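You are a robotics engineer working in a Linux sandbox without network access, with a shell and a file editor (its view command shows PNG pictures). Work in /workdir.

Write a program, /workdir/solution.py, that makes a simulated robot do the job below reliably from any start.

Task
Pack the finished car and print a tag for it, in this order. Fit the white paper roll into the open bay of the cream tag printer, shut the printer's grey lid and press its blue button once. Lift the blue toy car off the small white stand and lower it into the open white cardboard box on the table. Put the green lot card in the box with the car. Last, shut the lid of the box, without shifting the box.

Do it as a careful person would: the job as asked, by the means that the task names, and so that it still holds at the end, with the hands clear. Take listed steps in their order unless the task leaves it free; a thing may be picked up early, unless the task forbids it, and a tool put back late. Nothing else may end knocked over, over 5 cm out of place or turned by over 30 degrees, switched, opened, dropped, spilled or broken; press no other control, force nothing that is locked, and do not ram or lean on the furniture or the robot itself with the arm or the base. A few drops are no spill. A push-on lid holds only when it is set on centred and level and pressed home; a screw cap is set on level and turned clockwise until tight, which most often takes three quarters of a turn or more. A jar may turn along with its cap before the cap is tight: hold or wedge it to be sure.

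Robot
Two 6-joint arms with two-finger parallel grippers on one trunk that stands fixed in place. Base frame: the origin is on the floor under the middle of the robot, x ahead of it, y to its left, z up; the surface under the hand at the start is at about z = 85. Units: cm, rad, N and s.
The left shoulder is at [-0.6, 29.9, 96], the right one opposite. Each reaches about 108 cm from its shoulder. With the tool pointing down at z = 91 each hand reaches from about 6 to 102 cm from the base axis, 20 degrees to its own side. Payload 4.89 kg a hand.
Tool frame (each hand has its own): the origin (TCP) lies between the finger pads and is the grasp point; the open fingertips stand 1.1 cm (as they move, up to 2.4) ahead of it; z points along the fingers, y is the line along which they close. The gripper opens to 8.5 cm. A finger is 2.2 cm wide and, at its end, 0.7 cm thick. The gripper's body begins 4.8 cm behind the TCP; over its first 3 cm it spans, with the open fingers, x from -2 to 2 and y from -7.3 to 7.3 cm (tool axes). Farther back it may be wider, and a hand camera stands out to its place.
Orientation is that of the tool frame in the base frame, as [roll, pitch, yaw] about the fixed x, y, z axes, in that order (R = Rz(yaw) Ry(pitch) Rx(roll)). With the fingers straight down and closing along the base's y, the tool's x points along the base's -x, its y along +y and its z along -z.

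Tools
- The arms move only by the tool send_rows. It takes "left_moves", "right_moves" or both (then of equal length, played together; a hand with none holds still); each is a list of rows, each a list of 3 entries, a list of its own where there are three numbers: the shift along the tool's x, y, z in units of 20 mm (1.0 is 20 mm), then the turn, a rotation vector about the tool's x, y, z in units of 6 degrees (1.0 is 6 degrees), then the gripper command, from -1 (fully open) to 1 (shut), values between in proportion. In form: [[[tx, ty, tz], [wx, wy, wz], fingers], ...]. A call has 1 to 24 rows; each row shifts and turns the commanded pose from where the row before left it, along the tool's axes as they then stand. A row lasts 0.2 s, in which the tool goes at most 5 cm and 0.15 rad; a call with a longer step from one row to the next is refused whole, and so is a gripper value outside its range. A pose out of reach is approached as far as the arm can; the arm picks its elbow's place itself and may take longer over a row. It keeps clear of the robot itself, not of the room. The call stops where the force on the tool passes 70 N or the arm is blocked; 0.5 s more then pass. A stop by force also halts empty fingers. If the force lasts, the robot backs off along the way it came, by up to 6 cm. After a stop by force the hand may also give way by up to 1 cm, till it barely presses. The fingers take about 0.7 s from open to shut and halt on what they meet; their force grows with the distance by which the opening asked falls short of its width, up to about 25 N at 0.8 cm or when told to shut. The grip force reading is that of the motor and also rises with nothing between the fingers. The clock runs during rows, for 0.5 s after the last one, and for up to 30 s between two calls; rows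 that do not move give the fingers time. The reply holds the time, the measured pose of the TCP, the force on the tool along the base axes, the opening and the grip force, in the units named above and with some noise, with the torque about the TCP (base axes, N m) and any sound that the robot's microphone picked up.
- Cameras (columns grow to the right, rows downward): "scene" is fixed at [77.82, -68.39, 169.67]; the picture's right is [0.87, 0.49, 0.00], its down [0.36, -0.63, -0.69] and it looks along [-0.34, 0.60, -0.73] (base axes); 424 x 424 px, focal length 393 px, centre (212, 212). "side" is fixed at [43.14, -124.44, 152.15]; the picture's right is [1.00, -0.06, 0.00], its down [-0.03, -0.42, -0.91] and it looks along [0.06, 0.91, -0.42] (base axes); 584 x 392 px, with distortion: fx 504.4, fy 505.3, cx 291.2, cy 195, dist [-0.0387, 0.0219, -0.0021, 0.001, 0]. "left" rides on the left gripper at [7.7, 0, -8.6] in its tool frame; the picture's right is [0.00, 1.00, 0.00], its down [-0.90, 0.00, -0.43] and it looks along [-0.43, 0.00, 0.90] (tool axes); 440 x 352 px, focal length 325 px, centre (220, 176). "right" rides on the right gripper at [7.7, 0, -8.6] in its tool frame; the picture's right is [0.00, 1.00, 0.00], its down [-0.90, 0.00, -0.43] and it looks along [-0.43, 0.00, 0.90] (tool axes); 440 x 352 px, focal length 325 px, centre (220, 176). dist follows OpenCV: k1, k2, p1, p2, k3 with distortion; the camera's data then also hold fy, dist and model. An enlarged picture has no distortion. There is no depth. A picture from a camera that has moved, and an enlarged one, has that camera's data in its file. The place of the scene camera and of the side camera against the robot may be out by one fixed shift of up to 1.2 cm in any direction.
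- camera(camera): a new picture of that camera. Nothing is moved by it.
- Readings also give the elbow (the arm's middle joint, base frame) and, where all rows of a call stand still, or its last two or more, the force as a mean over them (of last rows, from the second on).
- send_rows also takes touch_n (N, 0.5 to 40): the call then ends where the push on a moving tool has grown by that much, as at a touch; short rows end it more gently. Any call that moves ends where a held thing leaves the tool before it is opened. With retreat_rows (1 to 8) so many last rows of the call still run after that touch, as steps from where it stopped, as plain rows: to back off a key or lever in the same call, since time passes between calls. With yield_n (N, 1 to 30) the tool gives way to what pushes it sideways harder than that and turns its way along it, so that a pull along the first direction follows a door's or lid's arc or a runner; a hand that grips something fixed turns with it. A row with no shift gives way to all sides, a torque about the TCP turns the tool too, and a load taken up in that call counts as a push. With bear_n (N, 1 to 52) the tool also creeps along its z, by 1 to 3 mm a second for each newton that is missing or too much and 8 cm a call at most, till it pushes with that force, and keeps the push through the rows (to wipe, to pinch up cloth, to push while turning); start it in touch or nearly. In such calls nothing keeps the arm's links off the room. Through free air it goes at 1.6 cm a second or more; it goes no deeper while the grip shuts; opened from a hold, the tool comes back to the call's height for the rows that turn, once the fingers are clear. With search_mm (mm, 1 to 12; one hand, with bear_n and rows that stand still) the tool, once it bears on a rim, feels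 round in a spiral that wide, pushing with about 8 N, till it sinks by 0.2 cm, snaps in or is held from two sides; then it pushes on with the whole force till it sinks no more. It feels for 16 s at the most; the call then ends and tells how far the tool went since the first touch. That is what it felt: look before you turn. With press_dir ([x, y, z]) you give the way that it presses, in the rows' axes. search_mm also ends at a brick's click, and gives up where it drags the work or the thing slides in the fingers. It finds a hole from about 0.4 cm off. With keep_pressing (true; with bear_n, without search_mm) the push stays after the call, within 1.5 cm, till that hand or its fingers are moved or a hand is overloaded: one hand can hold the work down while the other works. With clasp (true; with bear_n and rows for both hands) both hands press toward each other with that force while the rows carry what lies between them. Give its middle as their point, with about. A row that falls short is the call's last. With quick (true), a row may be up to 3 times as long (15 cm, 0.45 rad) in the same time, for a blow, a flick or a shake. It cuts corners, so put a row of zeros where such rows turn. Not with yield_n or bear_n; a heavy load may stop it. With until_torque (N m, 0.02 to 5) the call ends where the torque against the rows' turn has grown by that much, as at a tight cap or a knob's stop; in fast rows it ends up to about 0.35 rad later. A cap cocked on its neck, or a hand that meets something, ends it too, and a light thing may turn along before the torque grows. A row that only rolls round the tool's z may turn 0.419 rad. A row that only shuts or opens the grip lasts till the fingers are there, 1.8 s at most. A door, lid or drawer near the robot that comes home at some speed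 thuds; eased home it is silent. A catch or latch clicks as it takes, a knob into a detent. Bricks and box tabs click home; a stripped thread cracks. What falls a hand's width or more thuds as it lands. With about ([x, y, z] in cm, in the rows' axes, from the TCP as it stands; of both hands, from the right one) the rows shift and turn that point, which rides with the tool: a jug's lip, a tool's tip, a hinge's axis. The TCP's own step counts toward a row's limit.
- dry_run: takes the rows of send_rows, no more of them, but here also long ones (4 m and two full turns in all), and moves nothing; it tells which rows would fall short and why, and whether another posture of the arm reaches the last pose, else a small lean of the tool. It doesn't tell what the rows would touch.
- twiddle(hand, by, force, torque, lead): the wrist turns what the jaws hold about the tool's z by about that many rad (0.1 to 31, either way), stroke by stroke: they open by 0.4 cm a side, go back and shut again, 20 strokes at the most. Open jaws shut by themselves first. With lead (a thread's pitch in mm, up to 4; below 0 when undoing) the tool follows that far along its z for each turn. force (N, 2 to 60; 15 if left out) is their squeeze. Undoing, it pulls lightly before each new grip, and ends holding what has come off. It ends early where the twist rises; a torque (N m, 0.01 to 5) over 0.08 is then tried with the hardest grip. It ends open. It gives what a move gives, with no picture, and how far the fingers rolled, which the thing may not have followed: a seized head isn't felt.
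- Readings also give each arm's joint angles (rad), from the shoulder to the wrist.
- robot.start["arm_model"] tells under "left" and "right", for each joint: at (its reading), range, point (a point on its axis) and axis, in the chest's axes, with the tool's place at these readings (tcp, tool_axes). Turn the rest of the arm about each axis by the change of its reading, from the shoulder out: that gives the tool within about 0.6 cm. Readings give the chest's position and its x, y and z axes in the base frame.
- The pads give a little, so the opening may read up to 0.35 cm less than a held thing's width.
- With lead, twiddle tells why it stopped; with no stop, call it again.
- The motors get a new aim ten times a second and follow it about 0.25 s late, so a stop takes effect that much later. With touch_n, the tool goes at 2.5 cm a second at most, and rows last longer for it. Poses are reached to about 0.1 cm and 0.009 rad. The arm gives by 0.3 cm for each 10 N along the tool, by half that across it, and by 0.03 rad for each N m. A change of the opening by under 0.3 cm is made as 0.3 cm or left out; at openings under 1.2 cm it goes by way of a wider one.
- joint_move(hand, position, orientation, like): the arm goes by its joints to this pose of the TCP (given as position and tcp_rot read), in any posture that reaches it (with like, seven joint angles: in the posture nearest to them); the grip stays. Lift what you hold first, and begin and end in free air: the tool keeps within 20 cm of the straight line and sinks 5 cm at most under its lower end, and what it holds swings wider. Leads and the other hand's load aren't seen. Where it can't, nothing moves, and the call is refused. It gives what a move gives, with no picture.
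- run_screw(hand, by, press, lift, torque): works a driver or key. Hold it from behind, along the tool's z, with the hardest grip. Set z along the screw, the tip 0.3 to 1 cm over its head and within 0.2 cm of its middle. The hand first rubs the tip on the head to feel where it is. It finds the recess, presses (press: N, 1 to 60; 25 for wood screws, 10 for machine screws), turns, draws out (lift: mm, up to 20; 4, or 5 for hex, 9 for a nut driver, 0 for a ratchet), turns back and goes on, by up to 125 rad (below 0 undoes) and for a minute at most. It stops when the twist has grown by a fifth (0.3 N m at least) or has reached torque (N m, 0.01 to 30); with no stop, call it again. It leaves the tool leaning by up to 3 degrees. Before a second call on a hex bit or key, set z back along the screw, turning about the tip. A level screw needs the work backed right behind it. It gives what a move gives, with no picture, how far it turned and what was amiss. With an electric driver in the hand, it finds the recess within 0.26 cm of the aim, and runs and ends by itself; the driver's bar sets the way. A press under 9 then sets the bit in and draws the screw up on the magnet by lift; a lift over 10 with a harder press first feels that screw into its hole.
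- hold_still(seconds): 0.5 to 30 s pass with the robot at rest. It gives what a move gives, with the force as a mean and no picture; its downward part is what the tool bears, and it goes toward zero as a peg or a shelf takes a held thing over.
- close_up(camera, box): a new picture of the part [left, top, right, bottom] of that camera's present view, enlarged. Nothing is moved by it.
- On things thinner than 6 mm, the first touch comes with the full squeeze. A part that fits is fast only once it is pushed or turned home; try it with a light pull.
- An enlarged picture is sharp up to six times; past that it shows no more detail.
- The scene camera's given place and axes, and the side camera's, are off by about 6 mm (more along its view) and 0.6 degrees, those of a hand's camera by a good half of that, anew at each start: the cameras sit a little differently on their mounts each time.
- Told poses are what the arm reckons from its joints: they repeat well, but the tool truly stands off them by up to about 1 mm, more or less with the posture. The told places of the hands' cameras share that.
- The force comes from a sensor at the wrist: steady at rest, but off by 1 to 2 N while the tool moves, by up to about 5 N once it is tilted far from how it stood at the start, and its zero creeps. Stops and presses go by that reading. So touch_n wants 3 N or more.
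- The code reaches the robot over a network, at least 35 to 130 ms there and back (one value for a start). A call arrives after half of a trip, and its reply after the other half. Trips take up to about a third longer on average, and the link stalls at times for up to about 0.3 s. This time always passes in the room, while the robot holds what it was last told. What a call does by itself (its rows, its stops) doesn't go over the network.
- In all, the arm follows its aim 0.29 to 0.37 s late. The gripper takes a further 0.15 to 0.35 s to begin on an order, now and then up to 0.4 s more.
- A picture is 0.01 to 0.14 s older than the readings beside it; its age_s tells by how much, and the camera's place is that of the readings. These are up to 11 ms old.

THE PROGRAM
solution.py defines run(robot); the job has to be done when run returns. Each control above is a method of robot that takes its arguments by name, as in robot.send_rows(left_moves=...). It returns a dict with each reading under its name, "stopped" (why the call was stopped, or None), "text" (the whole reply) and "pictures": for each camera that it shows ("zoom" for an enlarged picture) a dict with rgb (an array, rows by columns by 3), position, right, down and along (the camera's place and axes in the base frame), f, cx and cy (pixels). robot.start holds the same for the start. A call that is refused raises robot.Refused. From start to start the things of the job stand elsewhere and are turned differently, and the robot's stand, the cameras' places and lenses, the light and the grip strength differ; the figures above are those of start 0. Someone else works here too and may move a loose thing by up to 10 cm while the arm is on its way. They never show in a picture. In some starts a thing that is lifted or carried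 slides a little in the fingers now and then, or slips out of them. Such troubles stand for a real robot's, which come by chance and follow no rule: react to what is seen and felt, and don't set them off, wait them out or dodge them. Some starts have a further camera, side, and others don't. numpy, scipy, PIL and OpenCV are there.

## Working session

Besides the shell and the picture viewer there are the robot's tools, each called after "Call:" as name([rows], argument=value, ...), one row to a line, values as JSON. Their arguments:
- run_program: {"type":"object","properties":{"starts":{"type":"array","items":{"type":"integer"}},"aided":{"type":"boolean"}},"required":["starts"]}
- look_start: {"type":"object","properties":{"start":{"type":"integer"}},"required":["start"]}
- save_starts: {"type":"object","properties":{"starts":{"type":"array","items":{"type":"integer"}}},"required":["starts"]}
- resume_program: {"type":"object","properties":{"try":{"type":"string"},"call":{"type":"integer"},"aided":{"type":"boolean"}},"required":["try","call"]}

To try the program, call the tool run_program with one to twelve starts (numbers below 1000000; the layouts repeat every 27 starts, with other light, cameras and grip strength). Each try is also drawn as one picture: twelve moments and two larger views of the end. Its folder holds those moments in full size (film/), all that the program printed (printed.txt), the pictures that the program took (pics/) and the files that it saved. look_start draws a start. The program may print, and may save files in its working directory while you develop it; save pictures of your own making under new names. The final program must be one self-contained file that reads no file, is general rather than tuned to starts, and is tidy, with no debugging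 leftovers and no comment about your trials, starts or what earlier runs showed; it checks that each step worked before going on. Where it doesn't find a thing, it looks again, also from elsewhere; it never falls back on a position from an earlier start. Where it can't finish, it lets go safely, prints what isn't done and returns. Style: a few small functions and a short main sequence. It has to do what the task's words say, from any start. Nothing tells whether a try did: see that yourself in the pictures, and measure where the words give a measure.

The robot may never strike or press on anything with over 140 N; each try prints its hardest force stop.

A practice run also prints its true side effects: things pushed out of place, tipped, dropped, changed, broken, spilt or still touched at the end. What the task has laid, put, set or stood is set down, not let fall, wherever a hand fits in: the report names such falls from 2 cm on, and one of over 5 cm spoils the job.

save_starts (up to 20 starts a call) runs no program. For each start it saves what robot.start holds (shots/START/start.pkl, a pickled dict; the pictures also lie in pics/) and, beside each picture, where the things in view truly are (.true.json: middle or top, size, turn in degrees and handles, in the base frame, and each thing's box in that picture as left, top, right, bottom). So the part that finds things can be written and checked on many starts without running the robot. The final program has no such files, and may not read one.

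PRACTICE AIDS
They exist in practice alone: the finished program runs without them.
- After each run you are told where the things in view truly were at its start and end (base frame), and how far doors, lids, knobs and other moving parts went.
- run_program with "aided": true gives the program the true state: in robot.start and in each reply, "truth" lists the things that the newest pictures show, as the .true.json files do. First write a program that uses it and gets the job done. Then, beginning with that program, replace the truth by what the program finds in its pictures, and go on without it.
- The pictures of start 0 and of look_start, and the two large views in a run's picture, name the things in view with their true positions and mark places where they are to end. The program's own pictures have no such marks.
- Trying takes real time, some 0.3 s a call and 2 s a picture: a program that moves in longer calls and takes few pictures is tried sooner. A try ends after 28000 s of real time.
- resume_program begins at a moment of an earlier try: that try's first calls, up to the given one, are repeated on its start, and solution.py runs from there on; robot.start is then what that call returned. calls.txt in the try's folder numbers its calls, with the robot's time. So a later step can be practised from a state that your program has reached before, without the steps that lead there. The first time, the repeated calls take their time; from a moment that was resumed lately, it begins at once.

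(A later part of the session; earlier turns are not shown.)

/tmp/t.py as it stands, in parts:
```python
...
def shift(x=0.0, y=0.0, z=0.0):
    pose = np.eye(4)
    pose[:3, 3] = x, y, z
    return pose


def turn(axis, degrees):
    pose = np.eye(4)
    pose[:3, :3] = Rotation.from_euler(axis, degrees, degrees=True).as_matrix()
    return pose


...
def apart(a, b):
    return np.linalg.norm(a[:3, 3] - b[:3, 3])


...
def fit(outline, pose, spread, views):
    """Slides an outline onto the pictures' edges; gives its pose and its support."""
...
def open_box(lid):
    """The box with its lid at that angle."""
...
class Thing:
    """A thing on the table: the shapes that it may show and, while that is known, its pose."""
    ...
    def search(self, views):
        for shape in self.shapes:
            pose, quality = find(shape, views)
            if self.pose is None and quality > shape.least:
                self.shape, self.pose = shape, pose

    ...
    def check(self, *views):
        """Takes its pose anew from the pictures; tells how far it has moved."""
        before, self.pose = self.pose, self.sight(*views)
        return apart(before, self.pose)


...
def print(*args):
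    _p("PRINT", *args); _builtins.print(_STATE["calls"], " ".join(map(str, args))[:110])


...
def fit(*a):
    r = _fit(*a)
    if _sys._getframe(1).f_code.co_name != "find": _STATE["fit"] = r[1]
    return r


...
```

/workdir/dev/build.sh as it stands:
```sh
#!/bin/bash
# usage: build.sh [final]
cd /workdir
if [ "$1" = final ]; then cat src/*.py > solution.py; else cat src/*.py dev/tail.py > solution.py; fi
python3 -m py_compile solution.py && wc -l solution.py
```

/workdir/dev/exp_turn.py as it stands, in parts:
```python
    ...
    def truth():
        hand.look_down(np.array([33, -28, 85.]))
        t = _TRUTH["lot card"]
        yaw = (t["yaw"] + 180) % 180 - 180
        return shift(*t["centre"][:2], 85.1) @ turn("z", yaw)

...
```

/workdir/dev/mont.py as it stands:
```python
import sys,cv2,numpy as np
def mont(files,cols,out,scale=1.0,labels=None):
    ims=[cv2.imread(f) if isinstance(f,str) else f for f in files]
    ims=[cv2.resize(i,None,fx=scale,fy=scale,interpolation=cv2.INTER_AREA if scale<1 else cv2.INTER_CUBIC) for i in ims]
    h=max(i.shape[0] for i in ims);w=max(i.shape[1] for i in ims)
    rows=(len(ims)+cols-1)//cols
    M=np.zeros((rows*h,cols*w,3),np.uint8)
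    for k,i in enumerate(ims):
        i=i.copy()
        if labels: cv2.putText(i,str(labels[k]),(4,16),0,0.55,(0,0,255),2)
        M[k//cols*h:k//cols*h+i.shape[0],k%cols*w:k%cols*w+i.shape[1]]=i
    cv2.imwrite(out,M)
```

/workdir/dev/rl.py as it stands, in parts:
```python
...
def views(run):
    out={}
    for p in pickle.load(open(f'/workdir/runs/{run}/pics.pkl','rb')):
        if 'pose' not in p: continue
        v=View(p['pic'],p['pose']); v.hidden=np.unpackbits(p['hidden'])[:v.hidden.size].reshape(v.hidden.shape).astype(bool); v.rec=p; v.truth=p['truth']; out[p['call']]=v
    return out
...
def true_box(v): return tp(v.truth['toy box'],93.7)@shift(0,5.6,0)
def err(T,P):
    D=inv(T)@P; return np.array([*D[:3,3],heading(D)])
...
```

```bash
cd /workdir && cat > dev/t_lid4.py <<'E'
exec(open('/workdir/dev/rl.py').read())
import re,time
SH={a:open_box(a) for a in range(85,122,3)}
def match(pose,lid,view):
    lids=[lid,*SH]
    scores=np.array([fit((SH.get(a) or open_box(a)).outline,pose,SH[100].spread,[view])[1] for a in lids])
    base=scores[0]; scores[0]=max(scores[0]+0.05,0.45)
    return lids[scores.argmax()],base,scores[1:].max()
n=0;gaps=[]
for run in sys.argv[1:]:
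    try: V=views(run)
    except Exception as e: continue
    pose=None;lid=100
    for l in open(f'/workdir/runs/{run}/log.txt'):
        m=re.match(r'\[(\d+)\] (find|check|BOXMEAN)(.*)box q \S+ at \[ *(\S+) +(\S+) .*\] (-?\d+) err',l)
        if not m: continue
        c=int(m.group(1))
        if m.group(2)=='check' and pose is not None and c in V:
            v=V[c]; T=true_box(v); true=v.truth['box lid']['now']
            if apart(T,pose)<3 and not v.truth['toy box'].get('tilt') and true>80:
                a,base,best=match(pose,lid,v); n+=1; gaps.append(best-base)
                if a!=lid or abs(true-lid)>3:
                    b=Thing('box',open_box(a)); b.pose=pose
                    try: b.check(v); e=err(T,b.pose)[[0,1,3]]
                    except Mishap: e='lost'
                    print(run,c,'true',true,'had',lid,'takes',a,round(base,2),round(best,2),'from',err(T,pose)[[1]],'to',e,flush=True)
        if m.group(2)=='BOXMEAN': lid=int(float(re.search(r'lid (\S+)',m.group(3)).group(1)))
        if m.group(2)=='find': lid=100
        pose=shift(float(m.group(4)),float(m.group(5)),93.7)@turn('z',int(m.group(6)))
print(n,np.percentile(gaps,[50,90,99,100]))
E
python3 dev/t_lid4.py $(ls runs | grep -E "^08[01]_") 2>&1 | cut -c1-170 | head -40; python3 dev/t_lid4.py $(ls runs | grep -E "^0(4[0-6]|5[0-9]|6[0-9]|70)_") 2>&1 | cut -c1-170 | tail -25
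```

```text
080_start1154 29 true 94.3 had 100 takes 94 0.6 0.67 from [-0.36] to [-0.01 -0.06  0.13]
080_start1154 51 true 101.0 had 93 takes 100 0.48 0.68 from [0.26] to [-0.25  0.04 -0.04]
080_start1154 55 true 101.0 had 93 takes 100 0.59 0.7 from [-0.13] to [0.13 0.14 0.7 ]
080_start1154 89 true 102.0 had 101 takes 103 0.66 0.76 from [0.21] to [ 0.04 -0.4  -0.29]
080_start1154 98 true 102.0 had 101 takes 103 0.64 0.71 from [0.08] to [-0.27 -0.33 -0.62]
080_start1154 140 true 102.0 had 101 takes 103 0.66 0.76 from [0.05] to [ 0.02 -0.39 -0.29]
080_start14 65 true 98.7 had 83 takes 100 0.43 0.65 from [-0.24] to [ 0.22 -0.29  0.11]
080_start14 69 true 98.7 had 83 takes 97 0.4 0.61 from [-0.37] to [-0.09  0.17  0.26]
080_start3 42 true 89.6 had 100 takes 88 0.49 0.62 from [-0.09] to [-0.26  0.26  0.24]
080_start3 51 true 89.6 had 88 takes 91 0.44 0.57 from [0.57] to [ 0.09 -0.32  0.32]
080_start3 66 true 100.2 had 92 takes 100 0.51 0.72 from [0.11] to [-0.33  0.14 -0.07]
080_start3 70 true 100.2 had 92 takes 100 0.56 0.72 from [0.14] to [ 0.09 -0.01  0.36]
081_start14 65 true 93.7 had 100 takes 94 0.5 0.62 from [-1.] to [0.13 0.01 0.54]
081_start14 69 true 93.7 had 100 takes 94 0.53 0.62 from [-1.22] to [-0.1   0.02  0.25]
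081_start14 108 true 93.7 had 100 takes 100 0.54 0.57 from [-1.21] to [ 0.06 -1.15  0.24]
081_start14 136 true 93.7 had 100 takes 85 0.49 0.66 from [-1.15] to [0.18 0.18 0.21]
081_start14 140 true 93.7 had 100 takes 94 0.5 0.62 from [0.17] to [-0.15  0.03  0.36]
081_start14 153 true 100.1 had 93 takes 100 0.46 0.7 from [0.15] to [0.16 0.03 0.47]
081_start14 157 true 100.1 had 93 takes 100 0.39 0.69 from [0.02] to [-0.1   0.07  0.25]
081_start17 66 true 90.7 had 100 takes 91 0.44 0.65 from [0.03] to [0.07 0.16 0.37]
081_start17 70 true 90.7 had 100 takes 91 0.45 0.62 from [-0.08] to [ 0.07 -0.05  0.25]
081_start17 85 true 98.6 had 92 takes 97 0.51 0.69 from [-0.17] to [-0.    0.46  0.62]
081_start17 89 true 98.6 had 92 takes 97 0.49 0.64 from [-0.05] to [0.05 0.09 0.26]
081_start23 89 true 88.7 had 100 takes 88 0.59 0.74 from [0.31] to [ 0.54  0.09 -0.16]
081_start23 93 true 88.7 had 100 takes 91 0.31 0.52 from [0.07] to [-0.13 -0.41 -0.11]
081_start5 65 true 95.9 had 100 takes 94 0.48 0.62 from [0.29] to [0.06 0.39 0.03]
081_start5 69 true 95.9 had 100 takes 88 0.44 0.64 from [0.37] to [0.23 1.51 0.03]
081_start5 82 true 100.2 had 96 takes 100 0.51 0.67 from [0.11] to [ 0.07  0.23 -0.29]
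081_start5 86 true 100.2 had 96 takes 100 0.46 0.72 from [0.23] to [ 0.2  -0.12 -0.11]
081_start8 66 true 92.0 had 100 takes 94 0.49 0.66 from [0.1] to [ 0.2  -0.38 -0.07]
081_start8 70 true 92.0 had 100 takes 91 0.53 0.63 from [-0.22] to [ 0.21  0.23 -0.29]
081_start8 84 true 99.0 had 92 takes 100 0.48 0.65 from [-0.1] to [ 0.2  -0.22 -0.11]
081_start8 88 true 99.0 had 92 takes 100 0.55 0.71 from [-0.22] to [ 0.08 -0.24 -0.04]
081_start8 120 true 101.9 had 100 takes 103 0.56 0.63 from [0.27] to [ 0.11 -0.21 -0.02]
081_start9 66 true 92.9 had 100 takes 100 0.52 0.56 from [0.15] to [ 0.07 -0.07  0.14]
081_start9 70 true 92.9 had 100 takes 91 0.49 0.54 from [-0.07] to [ 0.11  0.09 -0.03]
081_start9 84 true 99.8 had 92 takes 100 0.49 0.66 from [0.02] to [ 0.1  -0.12 -0.04]
081_start9 88 true 99.8 had 92 takes 100 0.41 0.53 from [-0.12] to [ 0.09 -0.03  0.1 ]
081_start9 120 true 100.6 had 99 takes 100 0.55 0.65 from [0.12] to [ 0.11 -0.03  0.67]
74 [0.05 0.2  0.27 0.3 ]
040_start20 228 true 98.6 had 100 takes 97 0.48 0.65 from [-0.24] to [-0.05  0.37 -0.57]
040_start20 266 true 98.6 had 100 takes 97 0.54 0.62 from [0.15] to [-0.35  0.39 -0.85]
040_start20 275 true 98.6 had 100 takes 97 0.52 0.63 from [-0.34] to [-0.08  0.44 -0.46]
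040_start20 405 true 98.6 had 99 takes 100 0.64 0.69 from [-0.] to [-0.09 -0.34 -0.34]
040_start20 495 true 98.6 had 99 takes 100 0.62 0.68 from [-0.05] to [-0.08 -0.34 -0.49]
040_start20 526 true 98.6 had 99 takes 100 0.63 0.69 from [-0.06] to [-0.1  -0.33 -0.35]
040_start20 588 true 98.6 had 99 takes 100 0.67 0.72 from [-0.06] to [-0.11 -0.35 -0.37]
042_start49 114 true 101.7 had 100 takes 103 0.6 0.65 from [0.09] to [-0.06 -0.45 -0.82]
042_start49 161 true 101.8 had 100 takes 103 0.6 0.71 from [0.13] to [-0.08 -0.4  -0.82]
044_start59 120 true 100.6 had 99 takes 100 0.66 0.72 from [0.18] to [ 0.21  0.11 -0.1 ]
044_start59 125 true 100.6 had 99 takes 100 0.66 0.73 from [0.25] to [-0.01  0.16 -0.24]
044_start59 129 true 100.6 had 99 takes 100 0.61 0.74 from [0.29] to [ 0.14 -0.08 -0.22]
045_start68 160 true 101.4 had 100 takes 103 0.58 0.64 from [-0.05] to [ 0.07 -0.5  -0.2 ]
052_start1014 131 true 100.0 had 100 takes 97 0.43 0.55 from [0.15] to [0.29 0.1  0.49]
052_start1014 135 true 100.0 had 100 takes 97 0.4 0.5 from [-0.41] to [0.25 0.19 0.06]
052_start1014 167 true 101.6 had 100 takes 106 0.39 0.45 from [0.21] to [0.35 0.23 0.11]
063_start22 98 true 107.3 had 100 takes 106 0.42 0.53 from [-0.52] to [-0.12 -0.05 -1.51]
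063_start22 103 true 107.0 had 100 takes 106 0.46 0.63 from [-0.21] to [ 0.07 -0.12  0.09]
543 [0.   0.   0.1  0.17]
```

```bash
cd /workdir && dev/build.sh final && cp solution.py old/final082.py && diff old/final078.py solution.py; awk '{ if (length($0)>m) m=length($0)} END {print m}' solution.py; python3 -m pyflakes solution.py 2>/dev/null
```

```text
1038 solution.py
748,749c748,749
< def lid_route(hinge, length, opening, tool):
<     """Poses at which the shut fingers stay behind a lid's free edge as it swings shut."""
---
> def lid_route(hinge, length, start, end, tool):
>     """Poses at which the shut fingers stay behind a lid's free edge as it swings from one angle to another."""
751c751
<     for angle in np.linspace(opening, 0, int(opening / 4) + 2):
---
>     for angle in np.linspace(start, end, int(abs(end - start) / 4) + 2):
772c772
<     shut_lid(bench.right, lid_route(hinge, 10.1, 92, turn("z", heading(printer)) @ turn("y", -25) @ DOWN), 5)
---
>     shut_lid(bench.right, lid_route(hinge, 10.1, 92, 0, turn("z", heading(printer)) @ turn("y", -25) @ DOWN), 5)
811a812,833
> def box_lid_route(bench, start, end, ahead=0):
>     """The left hand's route behind the box's lid, or so far ahead of that, with the hand facing the way that has room."""
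>     hand, box, points = bench.left, bench.locate(bench.box), bench.obstacles(bench.box)
>     routes = [lid_route(box @ shift(y=-ahead), 11.15, start, end, turn("z", heading(box) + yaw) @ DOWN) for yaw in (90, 270)]
>     routes.sort(key=lambda route: hand.twist(route[0]))
>     return hand.choose(by_room(routes, lambda route: clearance(route[::3], solids(0), points)))
> 
> 
> def ready_box(bench, *asides):
>     """Looks into the box; a lid so upright that its flap would catch on a hand is pushed back by that flap."""
>     hand = bench.left
>     look_into_box(bench, *asides)
>     if bench.lid < 97 and not hand.load:
>         route = box_lid_route(bench, bench.lid - 12, 101, ahead=4.1)
>         hand.grip(0)
>         hand.travel(route[0])
>         hand.move(*route[1:], route[0], pace=0.5, touch_n=5)
>         hand.withdraw()
>         bench.box.shape = open_box(100)
>         look_into_box(bench, *asides)
> 
> 
853c875
<     look_into_box(bench, -90, 90)
---
>     ready_box(bench, -90, 90)
961c983
<     look_into_box(bench, 90, -90)
---
>     ready_box(bench, 90, -90)
976,979c998
<     hand, box, points = bench.left, bench.locate(bench.box), bench.obstacles(bench.box)
<     routes = [lid_route(box, 11.15, bench.lid + 10, turn("z", heading(box) + yaw) @ DOWN) for yaw in (90, 270)]
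<     routes = by_room(sorted(routes, key=lambda route: hand.twist(route[0])), lambda route: clearance(route[::3], solids(0), points))
<     shut_lid(hand, hand.choose(routes), 4)
---
>     shut_lid(bench.left, box_lid_route(bench, bench.lid + 10, 0), 4)
140
```

Call:
run_program(starts=[1086,1087,1088,1089,1090,1091,1092,1093,1094])

```text
start 1086: the program ran to its end; ended at 402 s after 190 calls; force stops 0; side effects: none; picture: runs/082_start1086/film.png
truly, at the start (base frame, cm): tag roll middle [50.1, -13.1, 88.0], turned 118.0 degrees; printer lid middle [94.1, -20.5, 98.4], turned to 80.0 degrees (shut 0.0, open 105.0); print button middle [82.5, -23.9, 93.5], slid to -0.0 (shut 0.0, open 0.3); toy car middle [63.7, 39.2, 91.5], turned -35.0 degrees; toy box middle [43.6, 7.7, 89.3], turned 110.0 degrees; lot card middle [43.9, -32.0, 91.7], turned -90.0 degrees; box lid middle [37.4, 5.4, 99.8], turned to 100.0 degrees (shut 0.0, open 150.0); direction switch middle [66.5, -6.5, 103.9], slid to -0.5 (shut -0.5, open 0.5); cordless screwdriver middle [68.5, -6.5, 97.5], turned -90.0 degrees; tape measure middle [44.0, -32.0, 88.3], turned -90.0 degrees; spare wheel middle [60.7, -20.3, 86.0], turned -47.0 degrees; spare wheel middle [60.8, -16.5, 86.0], turned -82.0 degrees; parts tray middle [62.5, -19.5, 86.8], turned -88.0 degrees; spare wheel middle [64.1, -22.2, 86.0], turned -71.0 degrees; spare wheel middle [64.3, -18.1, 86.0], turned -58.0 degrees; spare screw middle [58.0, -5.6, 85.8], turned -130.0 degrees
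truly, at the end (base frame, cm): tag roll middle [89.3, -21.1, 89.3], turned -180.0 degrees; printer lid middle [90.1, -20.5, 93.9], turned to -0.0 degrees (shut 0.0, open 105.0); print button middle [82.5, -23.9, 93.5], slid to -0.0 (shut 0.0, open 0.3); toy car middle [44.4, 8.0, 88.9], turned -160.0 degrees; toy box middle [44.1, 7.8, 89.3], turned 110.0 degrees; lot card middle [40.6, 6.3, 89.0], turned 110.0 degrees; box lid middle [44.7, 8.0, 93.6], turned to -0.0 degrees (shut 0.0, open 150.0); tape measure middle [44.0, -32.0, 88.3], turned -90.0 degrees; bench scale tare button middle [59.9, -49.0, 86.9], slid to -0.0 (shut 0.0, open 0.2)
truly, parts that move: printer lid turns from 0 (shut) to 105 (open) degrees: 80 at the start, -0 to 80 on the way, -0 at the end; print button slides from 0 (shut) to 3 (open) mm: -0 at the start, -0 to 2.5 on the way, -0 at the end; box lid turns from 0 (shut) to 150 (open) degrees: 100 at the start, -0 to 101.4 on the way, -0 at the end; direction switch slides from -5 (shut) to 5 (open) mm: -5 at the start, -5 to -5 on the way, -5 at the end; front right wheel turns from 0 (shut) to 360 (open) degrees: 0 at the start, -1 to 0.7 on the way, 0.5 at the end; rear right wheel turns from 0 (shut) to 360 (open) degrees: 0 at the start, -1.7 to 0 on the way, -0.4 at the end; bench scale tare button slides from 0 (shut) to 2 (open) mm: -0 at the start, -0 to -0 on the way, -0 at the end; lamp switch turns from -12 (shut) to 12 (open) degrees: -12 at the start, -12 to -12 on the way, -12 at the end
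All done.

start 1087: the program ran to its end; ended at 388 s after 188 calls; force stops 0; side effects: none; picture: runs/082_start1087/film.png
truly, at the start (base frame, cm): tag roll middle [40.2, -6.4, 88.0], turned -14.0 degrees; printer roll bay top [84.4, -25.5, 86.4], turned -90.0 degrees; printer lid middle [89.1, -25.5, 98.4], turned to 80.0 degrees (shut 0.0, open 105.0); print button middle [77.5, -28.9, 93.5], slid to -0.0 (shut 0.0, open 0.3); toy car middle [58.7, 34.2, 91.5], turned -35.0 degrees; toy box middle [44.4, 10.7, 89.3], turned 92.0 degrees; lot card middle [39.0, -37.0, 91.7], turned -90.0 degrees; box lid middle [37.8, 10.5, 99.8], turned to 100.0 degrees (shut 0.0, open 150.0); direction switch middle [61.6, -11.5, 103.9], slid to -0.5 (shut -0.5, open 0.5); bonnet screw middle [56.8, 31.5, 92.3], turned -35.0 degrees; start button middle [61.9, 6.5, 88.7], slid to -0.0 (shut 0.0, open 0.3); car roof middle [56.0, 16.5, 85.3], turned -80.0 degrees; front left wheel middle [58.9, 28.1, 89.7], turned to 0.0 degrees (shut 0.0, open 360.0); front right wheel middle [52.9, 32.3, 89.7], turned to 0.0 degrees (shut 0.0, open 360.0); stop button middle [61.9, 0.5, 88.7], slid to -0.0 (shut 0.0, open 0.3); cordless screwdriver middle [63.5, -11.5, 97.5], turned -90.0 degrees
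truly, at the end (base frame, cm): tag roll middle [84.0, -25.6, 89.3], turned 0.0 degrees; printer lid middle [85.1, -25.5, 93.9], turned to -0.0 degrees (shut 0.0, open 105.0); print button middle [77.5, -28.9, 93.5], slid to -0.0 (shut 0.0, open 0.3); toy car middle [45.3, 9.9, 88.9], turned -178.0 degrees; toy box middle [44.7, 10.7, 89.3], turned 92.0 degrees; lot card middle [41.0, 10.6, 88.9], turned 92.0 degrees; box lid middle [45.3, 10.7, 93.6], turned to -0.0 degrees (shut 0.0, open 150.0); tape measure middle [39.0, -37.0, 88.3], turned -90.0 degrees; bench scale tare button middle [54.9, -54.0, 86.9], slid to -0.0 (shut 0.0, open 0.2); bench scale middle [63.5, -48.5, 85.9], turned -90.0 degrees
truly, parts that move: printer lid turns from 0 (shut) to 105 (open) degrees: 80 at the start, -0 to 80 on the way, -0 at the end; print button slides from 0 (shut) to 3 (open) mm: -0 at the start, -0 to 2.4 on the way, -0 at the end; box lid turns from 0 (shut) to 150 (open) degrees: 100 at the start, -0 to 100.9 on the way, -0 at the end; direction switch slides from -5 (shut) to 5 (open) mm: -5 at the start, -5 to -5 on the way, -5 at the end; start button slides from 0 (shut) to 3 (open) mm: -0 at the start, -0 to -0 on the way, -0 at the end; front left wheel turns from 0 (shut) to 360 (open) degrees: 0 at the start, 0 to 0.7 on the way, 0.7 at the end; front right wheel turns from 0 (shut) to 360 (open) degrees: 0 at the start, 0 to 3.1 on the way, 3.1 at the end; stop button slides from 0 (shut) to 3 (open) mm: -0 at the start, -0 to -0 on the way, -0 at the end
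All done.

start 1088: the program ran to its end; ended at 466 s after 235 calls; force stops 0; side effects: none; picture: runs/082_start1088/film.png
truly, at the start (base frame, cm): tag roll middle [38.3, -10.6, 88.0], turned -14.0 degrees; printer lid middle [89.1, -25.5, 98.4], turned to 80.0 degrees (shut 0.0, open 105.0); print button middle [77.5, -28.9, 93.5], slid to -0.0 (shut 0.0, open 0.3); toy car middle [58.7, 34.2, 91.5], turned -35.0 degrees; toy box middle [34.4, 14.5, 89.3], turned -89.0 degrees; lot card middle [39.0, -37.0, 91.7], turned -90.0 degrees; box lid middle [41.0, 14.6, 99.8], turned to 100.0 degrees (shut 0.0, open 150.0); direction switch middle [61.6, -11.5, 103.9], slid to -0.5 (shut -0.5, open 0.5); cordless screwdriver middle [63.5, -11.5, 97.5], turned -90.0 degrees; tape measure middle [39.0, -37.0, 88.3], turned -90.0 degrees; spare wheel middle [55.7, -25.3, 86.0], turned -47.0 degrees; parts tray middle [57.5, -24.5, 86.8], turned -88.0 degrees; spare wheel middle [55.8, -21.5, 86.0], turned -82.0 degrees; spare wheel middle [59.1, -27.2, 86.0], turned -71.0 degrees; spare wheel middle [59.3, -23.1, 86.0], turned -58.0 degrees; spare screw middle [53.0, -10.6, 85.8], turned -130.0 degrees
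truly, at the end (base frame, cm): tag roll middle [84.6, -25.6, 89.2], turned 0.0 degrees; printer lid middle [85.1, -25.5, 93.9], turned to -0.0 degrees (shut 0.0, open 105.0); toy car middle [33.5, 14.6, 88.9], turned 179.0 degrees; toy box middle [34.1, 14.5, 89.3], turned -90.0 degrees; lot card middle [37.8, 14.3, 88.9], turned 90.0 degrees; box lid middle [33.5, 14.5, 93.6], turned to -0.0 degrees (shut 0.0, open 150.0); tape measure middle [39.0, -37.0, 88.3], turned -90.0 degrees; bench scale tare button middle [54.9, -54.0, 86.9], slid to -0.0 (shut 0.0, open 0.2); bench scale middle [63.5, -48.5, 85.9], turned -90.0 degrees
truly, parts that move: printer lid turns from 0 (shut) to 105 (open) degrees: 80 at the start, -0 to 80 on the way, -0 at the end; print button slides from 0 (shut) to 3 (open) mm: -0 at the start, -0 to 2.4 on the way, -0 at the end; box lid turns from 0 (shut) to 150 (open) degrees: 100 at the start, -0 to 101.2 on the way, -0 at the end; direction switch slides from -5 (shut) to 5 (open) mm: -5 at the start, -5 to -5 on the way, -5 at the end; rear right wheel turns from 0 (shut) to 360 (open) degrees: 0 at the start, 0 to 0.2 on the way, 0.1 at the end; front right wheel turns from 0 (shut) to 360 (open) degrees: 0 at the start, 0 to 0.3 on the way, 0.3 at the end; bench scale tare button slides from 0 (shut) to 2 (open) mm: -0 at the start, -0 to -0 on the way, -0 at the end; lamp switch turns from -12 (shut) to 12 (open) degrees: -12 at the start, -12 to -12 on the way, -12 at the end
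Trouble: the roll slipped out of the fingers
All done.

start 1089: the program ran to its end; ended at 368 s after 186 calls; force stops 0; side effects: none; picture: runs/082_start1089/film.png
truly, at the start (base frame, cm): tag roll middle [49.7, -21.3, 88.0], turned 158.0 degrees; printer roll bay top [89.4, -20.5, 86.4], turned -90.0 degrees; printer lid middle [94.1, -20.5, 98.4], turned to 80.0 degrees (shut 0.0, open 105.0); print button middle [82.5, -23.9, 93.5], slid to -0.0 (shut 0.0, open 0.3); toy car middle [63.7, 39.2, 91.5], turned -35.0 degrees; toy box middle [46.2, -1.7, 89.3], turned -89.0 degrees; lot card middle [43.9, -32.0, 91.7], turned -90.0 degrees; box lid middle [52.8, -1.6, 99.8], turned to 100.0 degrees (shut 0.0, open 150.0); direction switch middle [66.5, -6.5, 103.9], slid to -0.5 (shut -0.5, open 0.5); tape measure middle [44.0, -32.0, 88.3], turned -90.0 degrees; start button middle [66.9, 11.5, 88.7], slid to -0.0 (shut 0.0, open 0.3); bonnet screw middle [61.8, 36.5, 92.3], turned -35.0 degrees; car roof middle [61.0, 21.4, 85.3], turned -80.0 degrees; front left wheel middle [63.9, 33.1, 89.7], turned to 0.0 degrees (shut 0.0, open 360.0); stop button middle [66.9, 5.5, 88.7], slid to -0.0 (shut 0.0, open 0.3); cordless screwdriver middle [68.5, -6.5, 97.5], turned -90.0 degrees
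truly, at the end (base frame, cm): tag roll middle [89.2, -20.8, 89.2], turned 180.0 degrees; printer lid middle [90.1, -20.5, 93.9], turned to -0.0 degrees (shut 0.0, open 105.0); print button middle [82.5, -23.9, 93.5], slid to -0.0 (shut 0.0, open 0.3); toy car middle [45.0, -1.6, 88.9], turned 179.0 degrees; toy box middle [45.5, -1.8, 89.3], turned -90.0 degrees; lot card middle [49.2, -2.1, 88.9], turned 89.0 degrees; box lid middle [45.0, -1.8, 93.6], turned to -0.0 degrees (shut 0.0, open 150.0); tape measure middle [44.0, -32.0, 88.3], turned -90.0 degrees; bench scale tare button middle [59.9, -49.0, 86.9], slid to -0.0 (shut 0.0, open 0.2)
truly, parts that move: printer lid turns from 0 (shut) to 105 (open) degrees: 80 at the start, -0 to 80 on the way, -0 at the end; print button slides from 0 (shut) to 3 (open) mm: -0 at the start, -0 to 2.5 on the way, -0 at the end; box lid turns from 0 (shut) to 150 (open) degrees: 100 at the start, -0 to 101.4 on the way, -0 at the end; direction switch slides from -5 (shut) to 5 (open) mm: -5 at the start, -5 to -5 on the way, -5 at the end; start button slides from 0 (shut) to 3 (open) mm: -0 at the start, -0 to -0 on the way, -0 at the end; front left wheel turns from 0 (shut) to 360 (open) degrees: 0 at the start, 0 to 12.1 on the way, 12.1 at the end; stop button slides from 0 (shut) to 3 (open) mm: -0 at the start, -0 to -0 on the way, -0 at the end; front right wheel turns from 0 (shut) to 360 (open) degrees: 0 at the start, -0.1 to 0.1 on the way, 0.1 at the end
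All done.

start 1090: the program ran to its end; ended at 379 s after 186 calls; force stops 0; side effects: none; picture: runs/082_start1090/film.png
truly, at the start (base frame, cm): tag roll middle [41.0, -30.2, 88.0], turned -112.0 degrees; printer roll bay top [89.4, -30.5, 86.4], turned -90.0 degrees; printer lid middle [94.1, -30.5, 98.4], turned to 80.0 degrees (shut 0.0, open 105.0); print button middle [82.5, -33.9, 93.5], slid to -0.0 (shut 0.0, open 0.3); toy car middle [63.7, 29.2, 91.5], turned -35.0 degrees; toy box middle [41.4, 2.6, 89.3], turned 1.0 degrees; lot card middle [43.9, -42.0, 91.7], turned -90.0 degrees; box lid middle [41.3, 9.2, 99.8], turned to 100.0 degrees (shut 0.0, open 150.0); direction switch middle [66.5, -16.5, 103.9], slid to -0.5 (shut -0.5, open 0.5); start button middle [66.9, 1.5, 88.7], slid to -0.0 (shut 0.0, open 0.3); cordless screwdriver middle [68.5, -16.5, 97.5], turned -90.0 degrees; car roof middle [61.0, 11.4, 85.3], turned -80.0 degrees; stop button middle [66.9, -4.5, 88.7], slid to -0.0 (shut 0.0, open 0.3); bonnet screw middle [61.8, 26.5, 92.3], turned -35.0 degrees; spare screw middle [57.0, -12.6, 85.8], turned 10.0 degrees; spare screw middle [58.9, -12.5, 85.8], turned -70.0 degrees
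truly, at the end (base frame, cm): tag roll middle [89.7, -30.8, 89.3], turned -180.0 degrees; printer lid middle [90.1, -30.5, 93.9], turned to -0.0 degrees (shut 0.0, open 105.0); print button middle [82.5, -33.9, 93.5], slid to -0.0 (shut 0.0, open 0.3); toy car middle [41.5, 1.9, 88.9], turned -91.0 degrees; toy box middle [41.4, 2.3, 89.3], turned 0.0 degrees; lot card middle [41.4, 6.1, 88.9], turned -1.0 degrees; box lid middle [41.4, 1.7, 93.6], turned to -0.0 degrees (shut 0.0, open 150.0); tape measure middle [44.0, -42.0, 88.3], turned -90.0 degrees; bench scale tare button middle [59.9, -59.0, 86.9], slid to -0.0 (shut 0.0, open 0.2); bench scale middle [68.5, -53.5, 85.9], turned -90.0 degrees; car roof middle [48.2, 86.1, 93.3], turned -90.0 degrees
truly, parts that move: printer lid turns from 0 (shut) to 105 (open) degrees: 80 at the start, -0 to 80 on the way, -0 at the end; print button slides from 0 (shut) to 3 (open) mm: -0 at the start, -0 to 2.4 on the way, -0 at the end; box lid turns from 0 (shut) to 150 (open) degrees: 100 at the start, -0 to 101.1 on the way, -0 at the end; direction switch slides from -5 (shut) to 5 (open) mm: -5 at the start, -5 to -5 on the way, -5 at the end; start button slides from 0 (shut) to 3 (open) mm: -0 at the start, -0 to -0 on the way, -0 at the end; stop button slides from 0 (shut) to 3 (open) mm: -0 at the start, -0 to -0 on the way, -0 at the end; front right wheel turns from 0 (shut) to 360 (open) degrees: 0 at the start, 0 to 0.3 on the way, 0.3 at the end; front left wheel turns from 0 (shut) to 360 (open) degrees: 0 at the start, 0 to 3.7 on the way, 3.7 at the end
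All done.

start 1091: the program ran to its end; ended at 397 s after 189 calls; force stops 0; side effects: none; picture: runs/082_start1091/film.png
truly, at the start (base frame, cm): tag roll middle [42.8, -9.8, 88.0], turned -116.0 degrees; printer lid middle [89.1, -25.5, 98.4], turned to 80.0 degrees (shut 0.0, open 105.0); print button middle [77.5, -28.9, 93.5], slid to -0.0 (shut 0.0, open 0.3); toy car middle [58.7, 34.2, 91.5], turned -35.0 degrees; toy box middle [39.7, 12.4, 89.3], turned 125.0 degrees; lot card middle [38.9, -37.0, 91.7], turned -90.0 degrees; box lid middle [34.3, 8.6, 99.8], turned to 100.0 degrees (shut 0.0, open 150.0); direction switch middle [61.5, -11.5, 103.9], slid to -0.5 (shut -0.5, open 0.5); cordless screwdriver middle [63.5, -11.5, 97.5], turned -90.0 degrees; bonnet screw middle [56.8, 31.5, 92.3], turned -35.0 degrees; car roof middle [59.7, 35.6, 94.1], turned -35.0 degrees; spare wheel middle [55.8, -21.5, 86.0], turned -82.0 degrees; tape measure middle [39.0, -37.0, 88.3], turned -90.0 degrees; front right wheel middle [52.9, 32.3, 89.7], turned to 0.0 degrees (shut 0.0, open 360.0); roof screw middle [60.1, 36.2, 94.2], turned -35.0 degrees; spare wheel middle [55.7, -25.3, 86.0], turned -47.0 degrees
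truly, at the end (base frame, cm): tag roll middle [84.3, -25.7, 89.2], turned 0.0 degrees; printer lid middle [85.1, -25.5, 93.9], turned to -0.0 degrees (shut 0.0, open 105.0); print button middle [77.5, -28.9, 93.5], slid to -0.0 (shut 0.0, open 0.3); toy car middle [40.4, 12.8, 88.9], turned -144.0 degrees; toy box middle [40.0, 12.5, 89.3], turned 125.0 degrees; lot card middle [37.1, 10.2, 88.9], turned 126.0 degrees; box lid middle [40.4, 12.9, 93.6], turned to -0.0 degrees (shut 0.0, open 150.0); tape measure middle [39.0, -37.0, 88.3], turned -90.0 degrees; bench scale tare button middle [54.9, -54.0, 86.9], slid to -0.0 (shut 0.0, open 0.2); bench scale middle [63.5, -48.5, 85.9], turned -90.0 degrees
truly, parts that move: printer lid turns from 0 (shut) to 105 (open) degrees: 80 at the start, -0 to 80 on the way, -0 at the end; print button slides from 0 (shut) to 3 (open) mm: -0 at the start, -0 to 2.4 on the way, -0 at the end; box lid turns from 0 (shut) to 150 (open) degrees: 100 at the start, -0 to 101.2 on the way, -0 at the end; direction switch slides from -5 (shut) to 5 (open) mm: -5 at the start, -5 to -5 on the way, -5 at the end; front right wheel turns from 0 (shut) to 360 (open) degrees: 0 at the start, 0 to 7.8 on the way, 7.8 at the end; rear right wheel turns from 0 (shut) to 360 (open) degrees: 0 at the start, 0 to 1.8 on the way, 1.8 at the end; bench scale tare button slides from 0 (shut) to 2 (open) mm: -0 at the start, -0 to -0 on the way, -0 at the end; lamp switch turns from -12 (shut) to 12 (open) degrees: -12 at the start, -12 to -12 on the way, -12 at the end
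All done.

start 1092: the program ran to its end; ended at 384 s after 189 calls; force stops 0; side effects: none; picture: runs/082_start1092/film.png
truly, at the start (base frame, cm): tag roll middle [46.4, -25.5, 88.0], turned -102.0 degrees; printer roll bay top [89.4, -30.5, 86.4], turned -90.0 degrees; printer lid middle [94.1, -30.5, 98.4], turned to 80.0 degrees (shut 0.0, open 105.0); print button middle [82.5, -33.9, 93.5], slid to -0.0 (shut 0.0, open 0.3); toy car middle [63.7, 29.2, 91.5], turned -35.0 degrees; toy box middle [43.0, 2.2, 89.3], turned -65.0 degrees; lot card middle [44.0, -42.0, 91.7], turned -90.0 degrees; box lid middle [49.0, 5.0, 99.8], turned to 100.0 degrees (shut 0.0, open 150.0); bonnet screw middle [61.8, 26.5, 92.3], turned -35.0 degrees; direction switch middle [66.6, -16.5, 103.9], slid to -0.5 (shut -0.5, open 0.5); front right wheel middle [57.9, 27.3, 89.7], turned to 0.0 degrees (shut 0.0, open 360.0); front left wheel middle [63.9, 23.1, 89.7], turned to 0.0 degrees (shut 0.0, open 360.0); car roof middle [61.0, 11.5, 85.3], turned -80.0 degrees; car roof middle [64.7, 30.6, 94.1], turned -35.0 degrees; roof screw middle [65.1, 31.2, 94.2], turned -35.0 degrees; start button middle [66.9, 1.5, 88.7], slid to -0.0 (shut 0.0, open 0.3)
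truly, at the end (base frame, cm): tag roll middle [89.5, -30.4, 89.3], turned 0.0 degrees; printer lid middle [90.1, -30.5, 93.9], turned to -0.0 degrees (shut 0.0, open 105.0); print button middle [82.5, -33.9, 93.5], slid to -0.0 (shut 0.0, open 0.3); toy car middle [42.4, 1.6, 88.9], turned -155.0 degrees; toy box middle [42.8, 2.0, 89.3], turned -66.0 degrees; lot card middle [46.3, 3.5, 88.9], turned 115.0 degrees; box lid middle [42.3, 1.8, 93.6], turned to -0.0 degrees (shut 0.0, open 150.0); tape measure middle [44.0, -42.0, 88.3], turned -90.0 degrees; bench scale tare button middle [59.9, -59.0, 86.9], slid to -0.0 (shut 0.0, open 0.2); bench scale middle [68.5, -53.5, 85.9], turned -90.0 degrees; car roof middle [48.2, 86.1, 93.3], turned -90.0 degrees
truly, parts that move: printer lid turns from 0 (shut) to 105 (open) degrees: 80 at the start, -0 to 80 on the way, -0 at the end; print button slides from 0 (shut) to 3 (open) mm: -0 at the start, -0 to 2.3 on the way, -0 at the end; box lid turns from 0 (shut) to 150 (open) degrees: 100 at the start, -0 to 101.1 on the way, -0 at the end; direction switch slides from -5 (shut) to 5 (open) mm: -5 at the start, -5 to -5 on the way, -5 at the end; front right wheel turns from 0 (shut) to 360 (open) degrees: 0 at the start, 0 to 0.3 on the way, 0.3 at the end; front left wheel turns from 0 (shut) to 360 (open) degrees: 0 at the start, 0 to 7.5 on the way, 7.5 at the end; start button slides from 0 (shut) to 3 (open) mm: -0 at the start, -0 to -0 on the way, -0 at the end; rear right wheel turns from 0 (shut) to 360 (open) degrees: 0 at the start, 0 to 0.2 on the way, 0.2 at the end
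All done.

start 1093: the program ran to its end; ended at 415 s after 197 calls; force stops 0; side effects: none; picture: runs/082_start1093/film.png
truly, at the start (base frame, cm): tag roll middle [44.2, -6.0, 88.0], turned 7.0 degrees; printer lid middle [89.1, -30.5, 98.4], turned to 80.0 degrees (shut 0.0, open 105.0); print button middle [77.5, -33.9, 93.5], slid to -0.0 (shut 0.0, open 0.3); toy car middle [58.7, 29.2, 91.5], turned -35.0 degrees; toy box middle [38.5, 21.0, 89.3], turned 127.0 degrees; lot card middle [39.0, -42.0, 91.7], turned -90.0 degrees; box lid middle [33.2, 17.1, 99.8], turned to 100.0 degrees (shut 0.0, open 150.0); direction switch middle [61.6, -16.5, 103.9], slid to -0.5 (shut -0.5, open 0.5); cordless screwdriver middle [63.5, -16.5, 97.5], turned -90.0 degrees; spare wheel middle [55.8, -26.5, 86.0], turned -82.0 degrees; spare wheel middle [55.7, -30.3, 86.0], turned -47.0 degrees; parts tray middle [57.5, -29.5, 86.8], turned -88.0 degrees; spare wheel middle [59.3, -28.1, 86.0], turned -58.0 degrees; spare wheel middle [59.1, -32.2, 86.0], turned -71.0 degrees; spare screw middle [53.0, -15.6, 85.8], turned -130.0 degrees; parts tray middle [53.2, -15.0, 86.2], turned -92.0 degrees
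truly, at the end (base frame, cm): tag roll middle [84.1, -30.8, 89.2], turned 0.0 degrees; printer lid middle [85.1, -30.5, 93.9], turned to -0.0 degrees (shut 0.0, open 105.0); print button middle [77.5, -33.9, 93.5], slid to -0.0 (shut 0.0, open 0.3); toy car middle [39.4, 21.6, 88.9], turned -142.0 degrees; toy box middle [38.9, 21.3, 89.3], turned 127.0 degrees; lot card middle [35.8, 19.4, 88.9], turned -52.0 degrees; box lid middle [39.3, 21.6, 93.6], turned to -0.0 degrees (shut 0.0, open 150.0); tape measure middle [39.0, -42.0, 88.3], turned -90.0 degrees; bench scale tare button middle [54.9, -59.0, 86.9], slid to -0.0 (shut 0.0, open 0.2); bench scale middle [63.5, -53.5, 85.9], turned -90.0 degrees; car roof middle [40.5, 20.3, 91.5], turned -142.0 degrees; spare wheel middle [55.7, -30.3, 86.0], turned -47.0 degrees; direction switch middle [61.6, -16.5, 103.9], slid to -0.5 (shut -0.5, open 0.5); spare wheel middle [59.1, -32.2, 86.0], turned -71.0 degrees; car roof middle [43.2, 86.1, 93.3], turned -90.0 degrees; rear left wheel middle [47.2, 82.4, 89.4], turned to 0.1 degrees (shut 0.0, open 360.0)
truly, parts that move: printer lid turns from 0 (shut) to 105 (open) degrees: 80 at the start, -0 to 80 on the way, -0 at the end; print button slides from 0 (shut) to 3 (open) mm: -0 at the start, -0 to 2.3 on the way, -0 at the end; box lid turns from 0 (shut) to 150 (open) degrees: 100 at the start, -0 to 100.8 on the way, -0 at the end; direction switch slides from -5 (shut) to 5 (open) mm: -5 at the start, -5 to -5 on the way, -5 at the end; rear right wheel turns from 0 (shut) to 360 (open) degrees: 0 at the start, -0.1 to 1.6 on the way, 1.4 at the end; front right wheel turns from 0 (shut) to 360 (open) degrees: 0 at the start, -0.1 to 8.8 on the way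, 8.6 at the end; rear left wheel turns from 0 (shut) to 360 (open) degrees: 0 at the start, -0.5 to 0.1 on the way, 0.1 at the end; bench scale tare button slides from 0 (shut) to 2 (open) mm: -0 at the start, -0 to -0 on the way, -0 at the end
All done.

start 1094: the program ran to its end; ended at 386 s after 191 calls; force stops 0; side effects: none; picture: runs/082_start1094/film.png
truly, at the start (base frame, cm): tag roll middle [43.4, -4.2, 88.0], turned 14.0 degrees; printer lid middle [89.1, -20.5, 98.4], turned to 80.0 degrees (shut 0.0, open 105.0); print button middle [77.5, -23.9, 93.5], slid to -0.0 (shut 0.0, open 0.3); toy car middle [58.7, 39.2, 91.5], turned -35.0 degrees; toy box middle [36.5, 18.6, 89.3], turned -94.0 degrees; lot card middle [39.0, -32.0, 91.7], turned -90.0 degrees; box lid middle [43.1, 18.2, 99.8], turned to 100.0 degrees (shut 0.0, open 150.0); direction switch middle [61.6, -6.5, 103.9], slid to -0.5 (shut -0.5, open 0.5); cordless screwdriver middle [63.5, -6.5, 97.5], turned -90.0 degrees; tape measure middle [39.0, -32.0, 88.3], turned -90.0 degrees; spare wheel middle [55.7, -20.3, 86.0], turned -47.0 degrees; spare wheel middle [59.1, -22.2, 86.0], turned -71.0 degrees; parts tray middle [57.5, -19.5, 86.8], turned -88.0 degrees; start button middle [61.9, 11.5, 88.7], slid to -0.0 (shut 0.0, open 0.3); spare wheel middle [55.8, -16.5, 86.0], turned -82.0 degrees; spare wheel middle [59.3, -18.1, 86.0], turned -58.0 degrees
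truly, at the end (base frame, cm): tag roll middle [84.7, -20.7, 89.3], turned 1.0 degrees; printer lid middle [85.1, -20.5, 93.9], turned to -0.0 degrees (shut 0.0, open 105.0); print button middle [77.5, -23.9, 93.5], slid to -0.0 (shut 0.0, open 0.3); toy car middle [35.7, 18.7, 88.9], turned 175.0 degrees; toy box middle [36.2, 18.6, 89.3], turned -94.0 degrees; lot card middle [39.9, 18.0, 88.9], turned 86.0 degrees; box lid middle [35.6, 18.6, 93.6], turned to -0.0 degrees (shut 0.0, open 150.0); bench scale tare button middle [54.9, -49.0, 86.9], slid to -0.0 (shut 0.0, open 0.2); tape measure middle [39.0, -32.0, 88.3], turned -90.0 degrees; bench scale middle [63.5, -43.5, 85.9], turned -90.0 degrees; bonnet screw middle [36.0, 22.0, 89.7], turned 175.0 degrees
truly, parts that move: printer lid turns from 0 (shut) to 105 (open) degrees: 80 at the start, -0 to 80 on the way, -0 at the end; print button slides from 0 (shut) to 3 (open) mm: -0 at the start, -0 to 2.4 on the way, -0 at the end; box lid turns from 0 (shut) to 150 (open) degrees: 100 at the start, -0 to 101.3 on the way, -0 at the end; direction switch slides from -5 (shut) to 5 (open) mm: -5 at the start, -5 to -5 on the way, -5 at the end; start button slides from 0 (shut) to 3 (open) mm: -0 at the start, -0 to -0 on the way, -0 at the end; rear right wheel turns from 0 (shut) to 360 (open) degrees: 0 at the start, -0.1 to 0.2 on the way, 0.2 at the end; front right wheel turns from 0 (shut) to 360 (open) degrees: 0 at the start, -0.1 to 0.3 on the way, 0.3 at the end; rear left wheel turns from 0 (shut) to 360 (open) degrees: 0 at the start, -0.4 to 0.1 on the way, 0.1 at the end
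All done.
```

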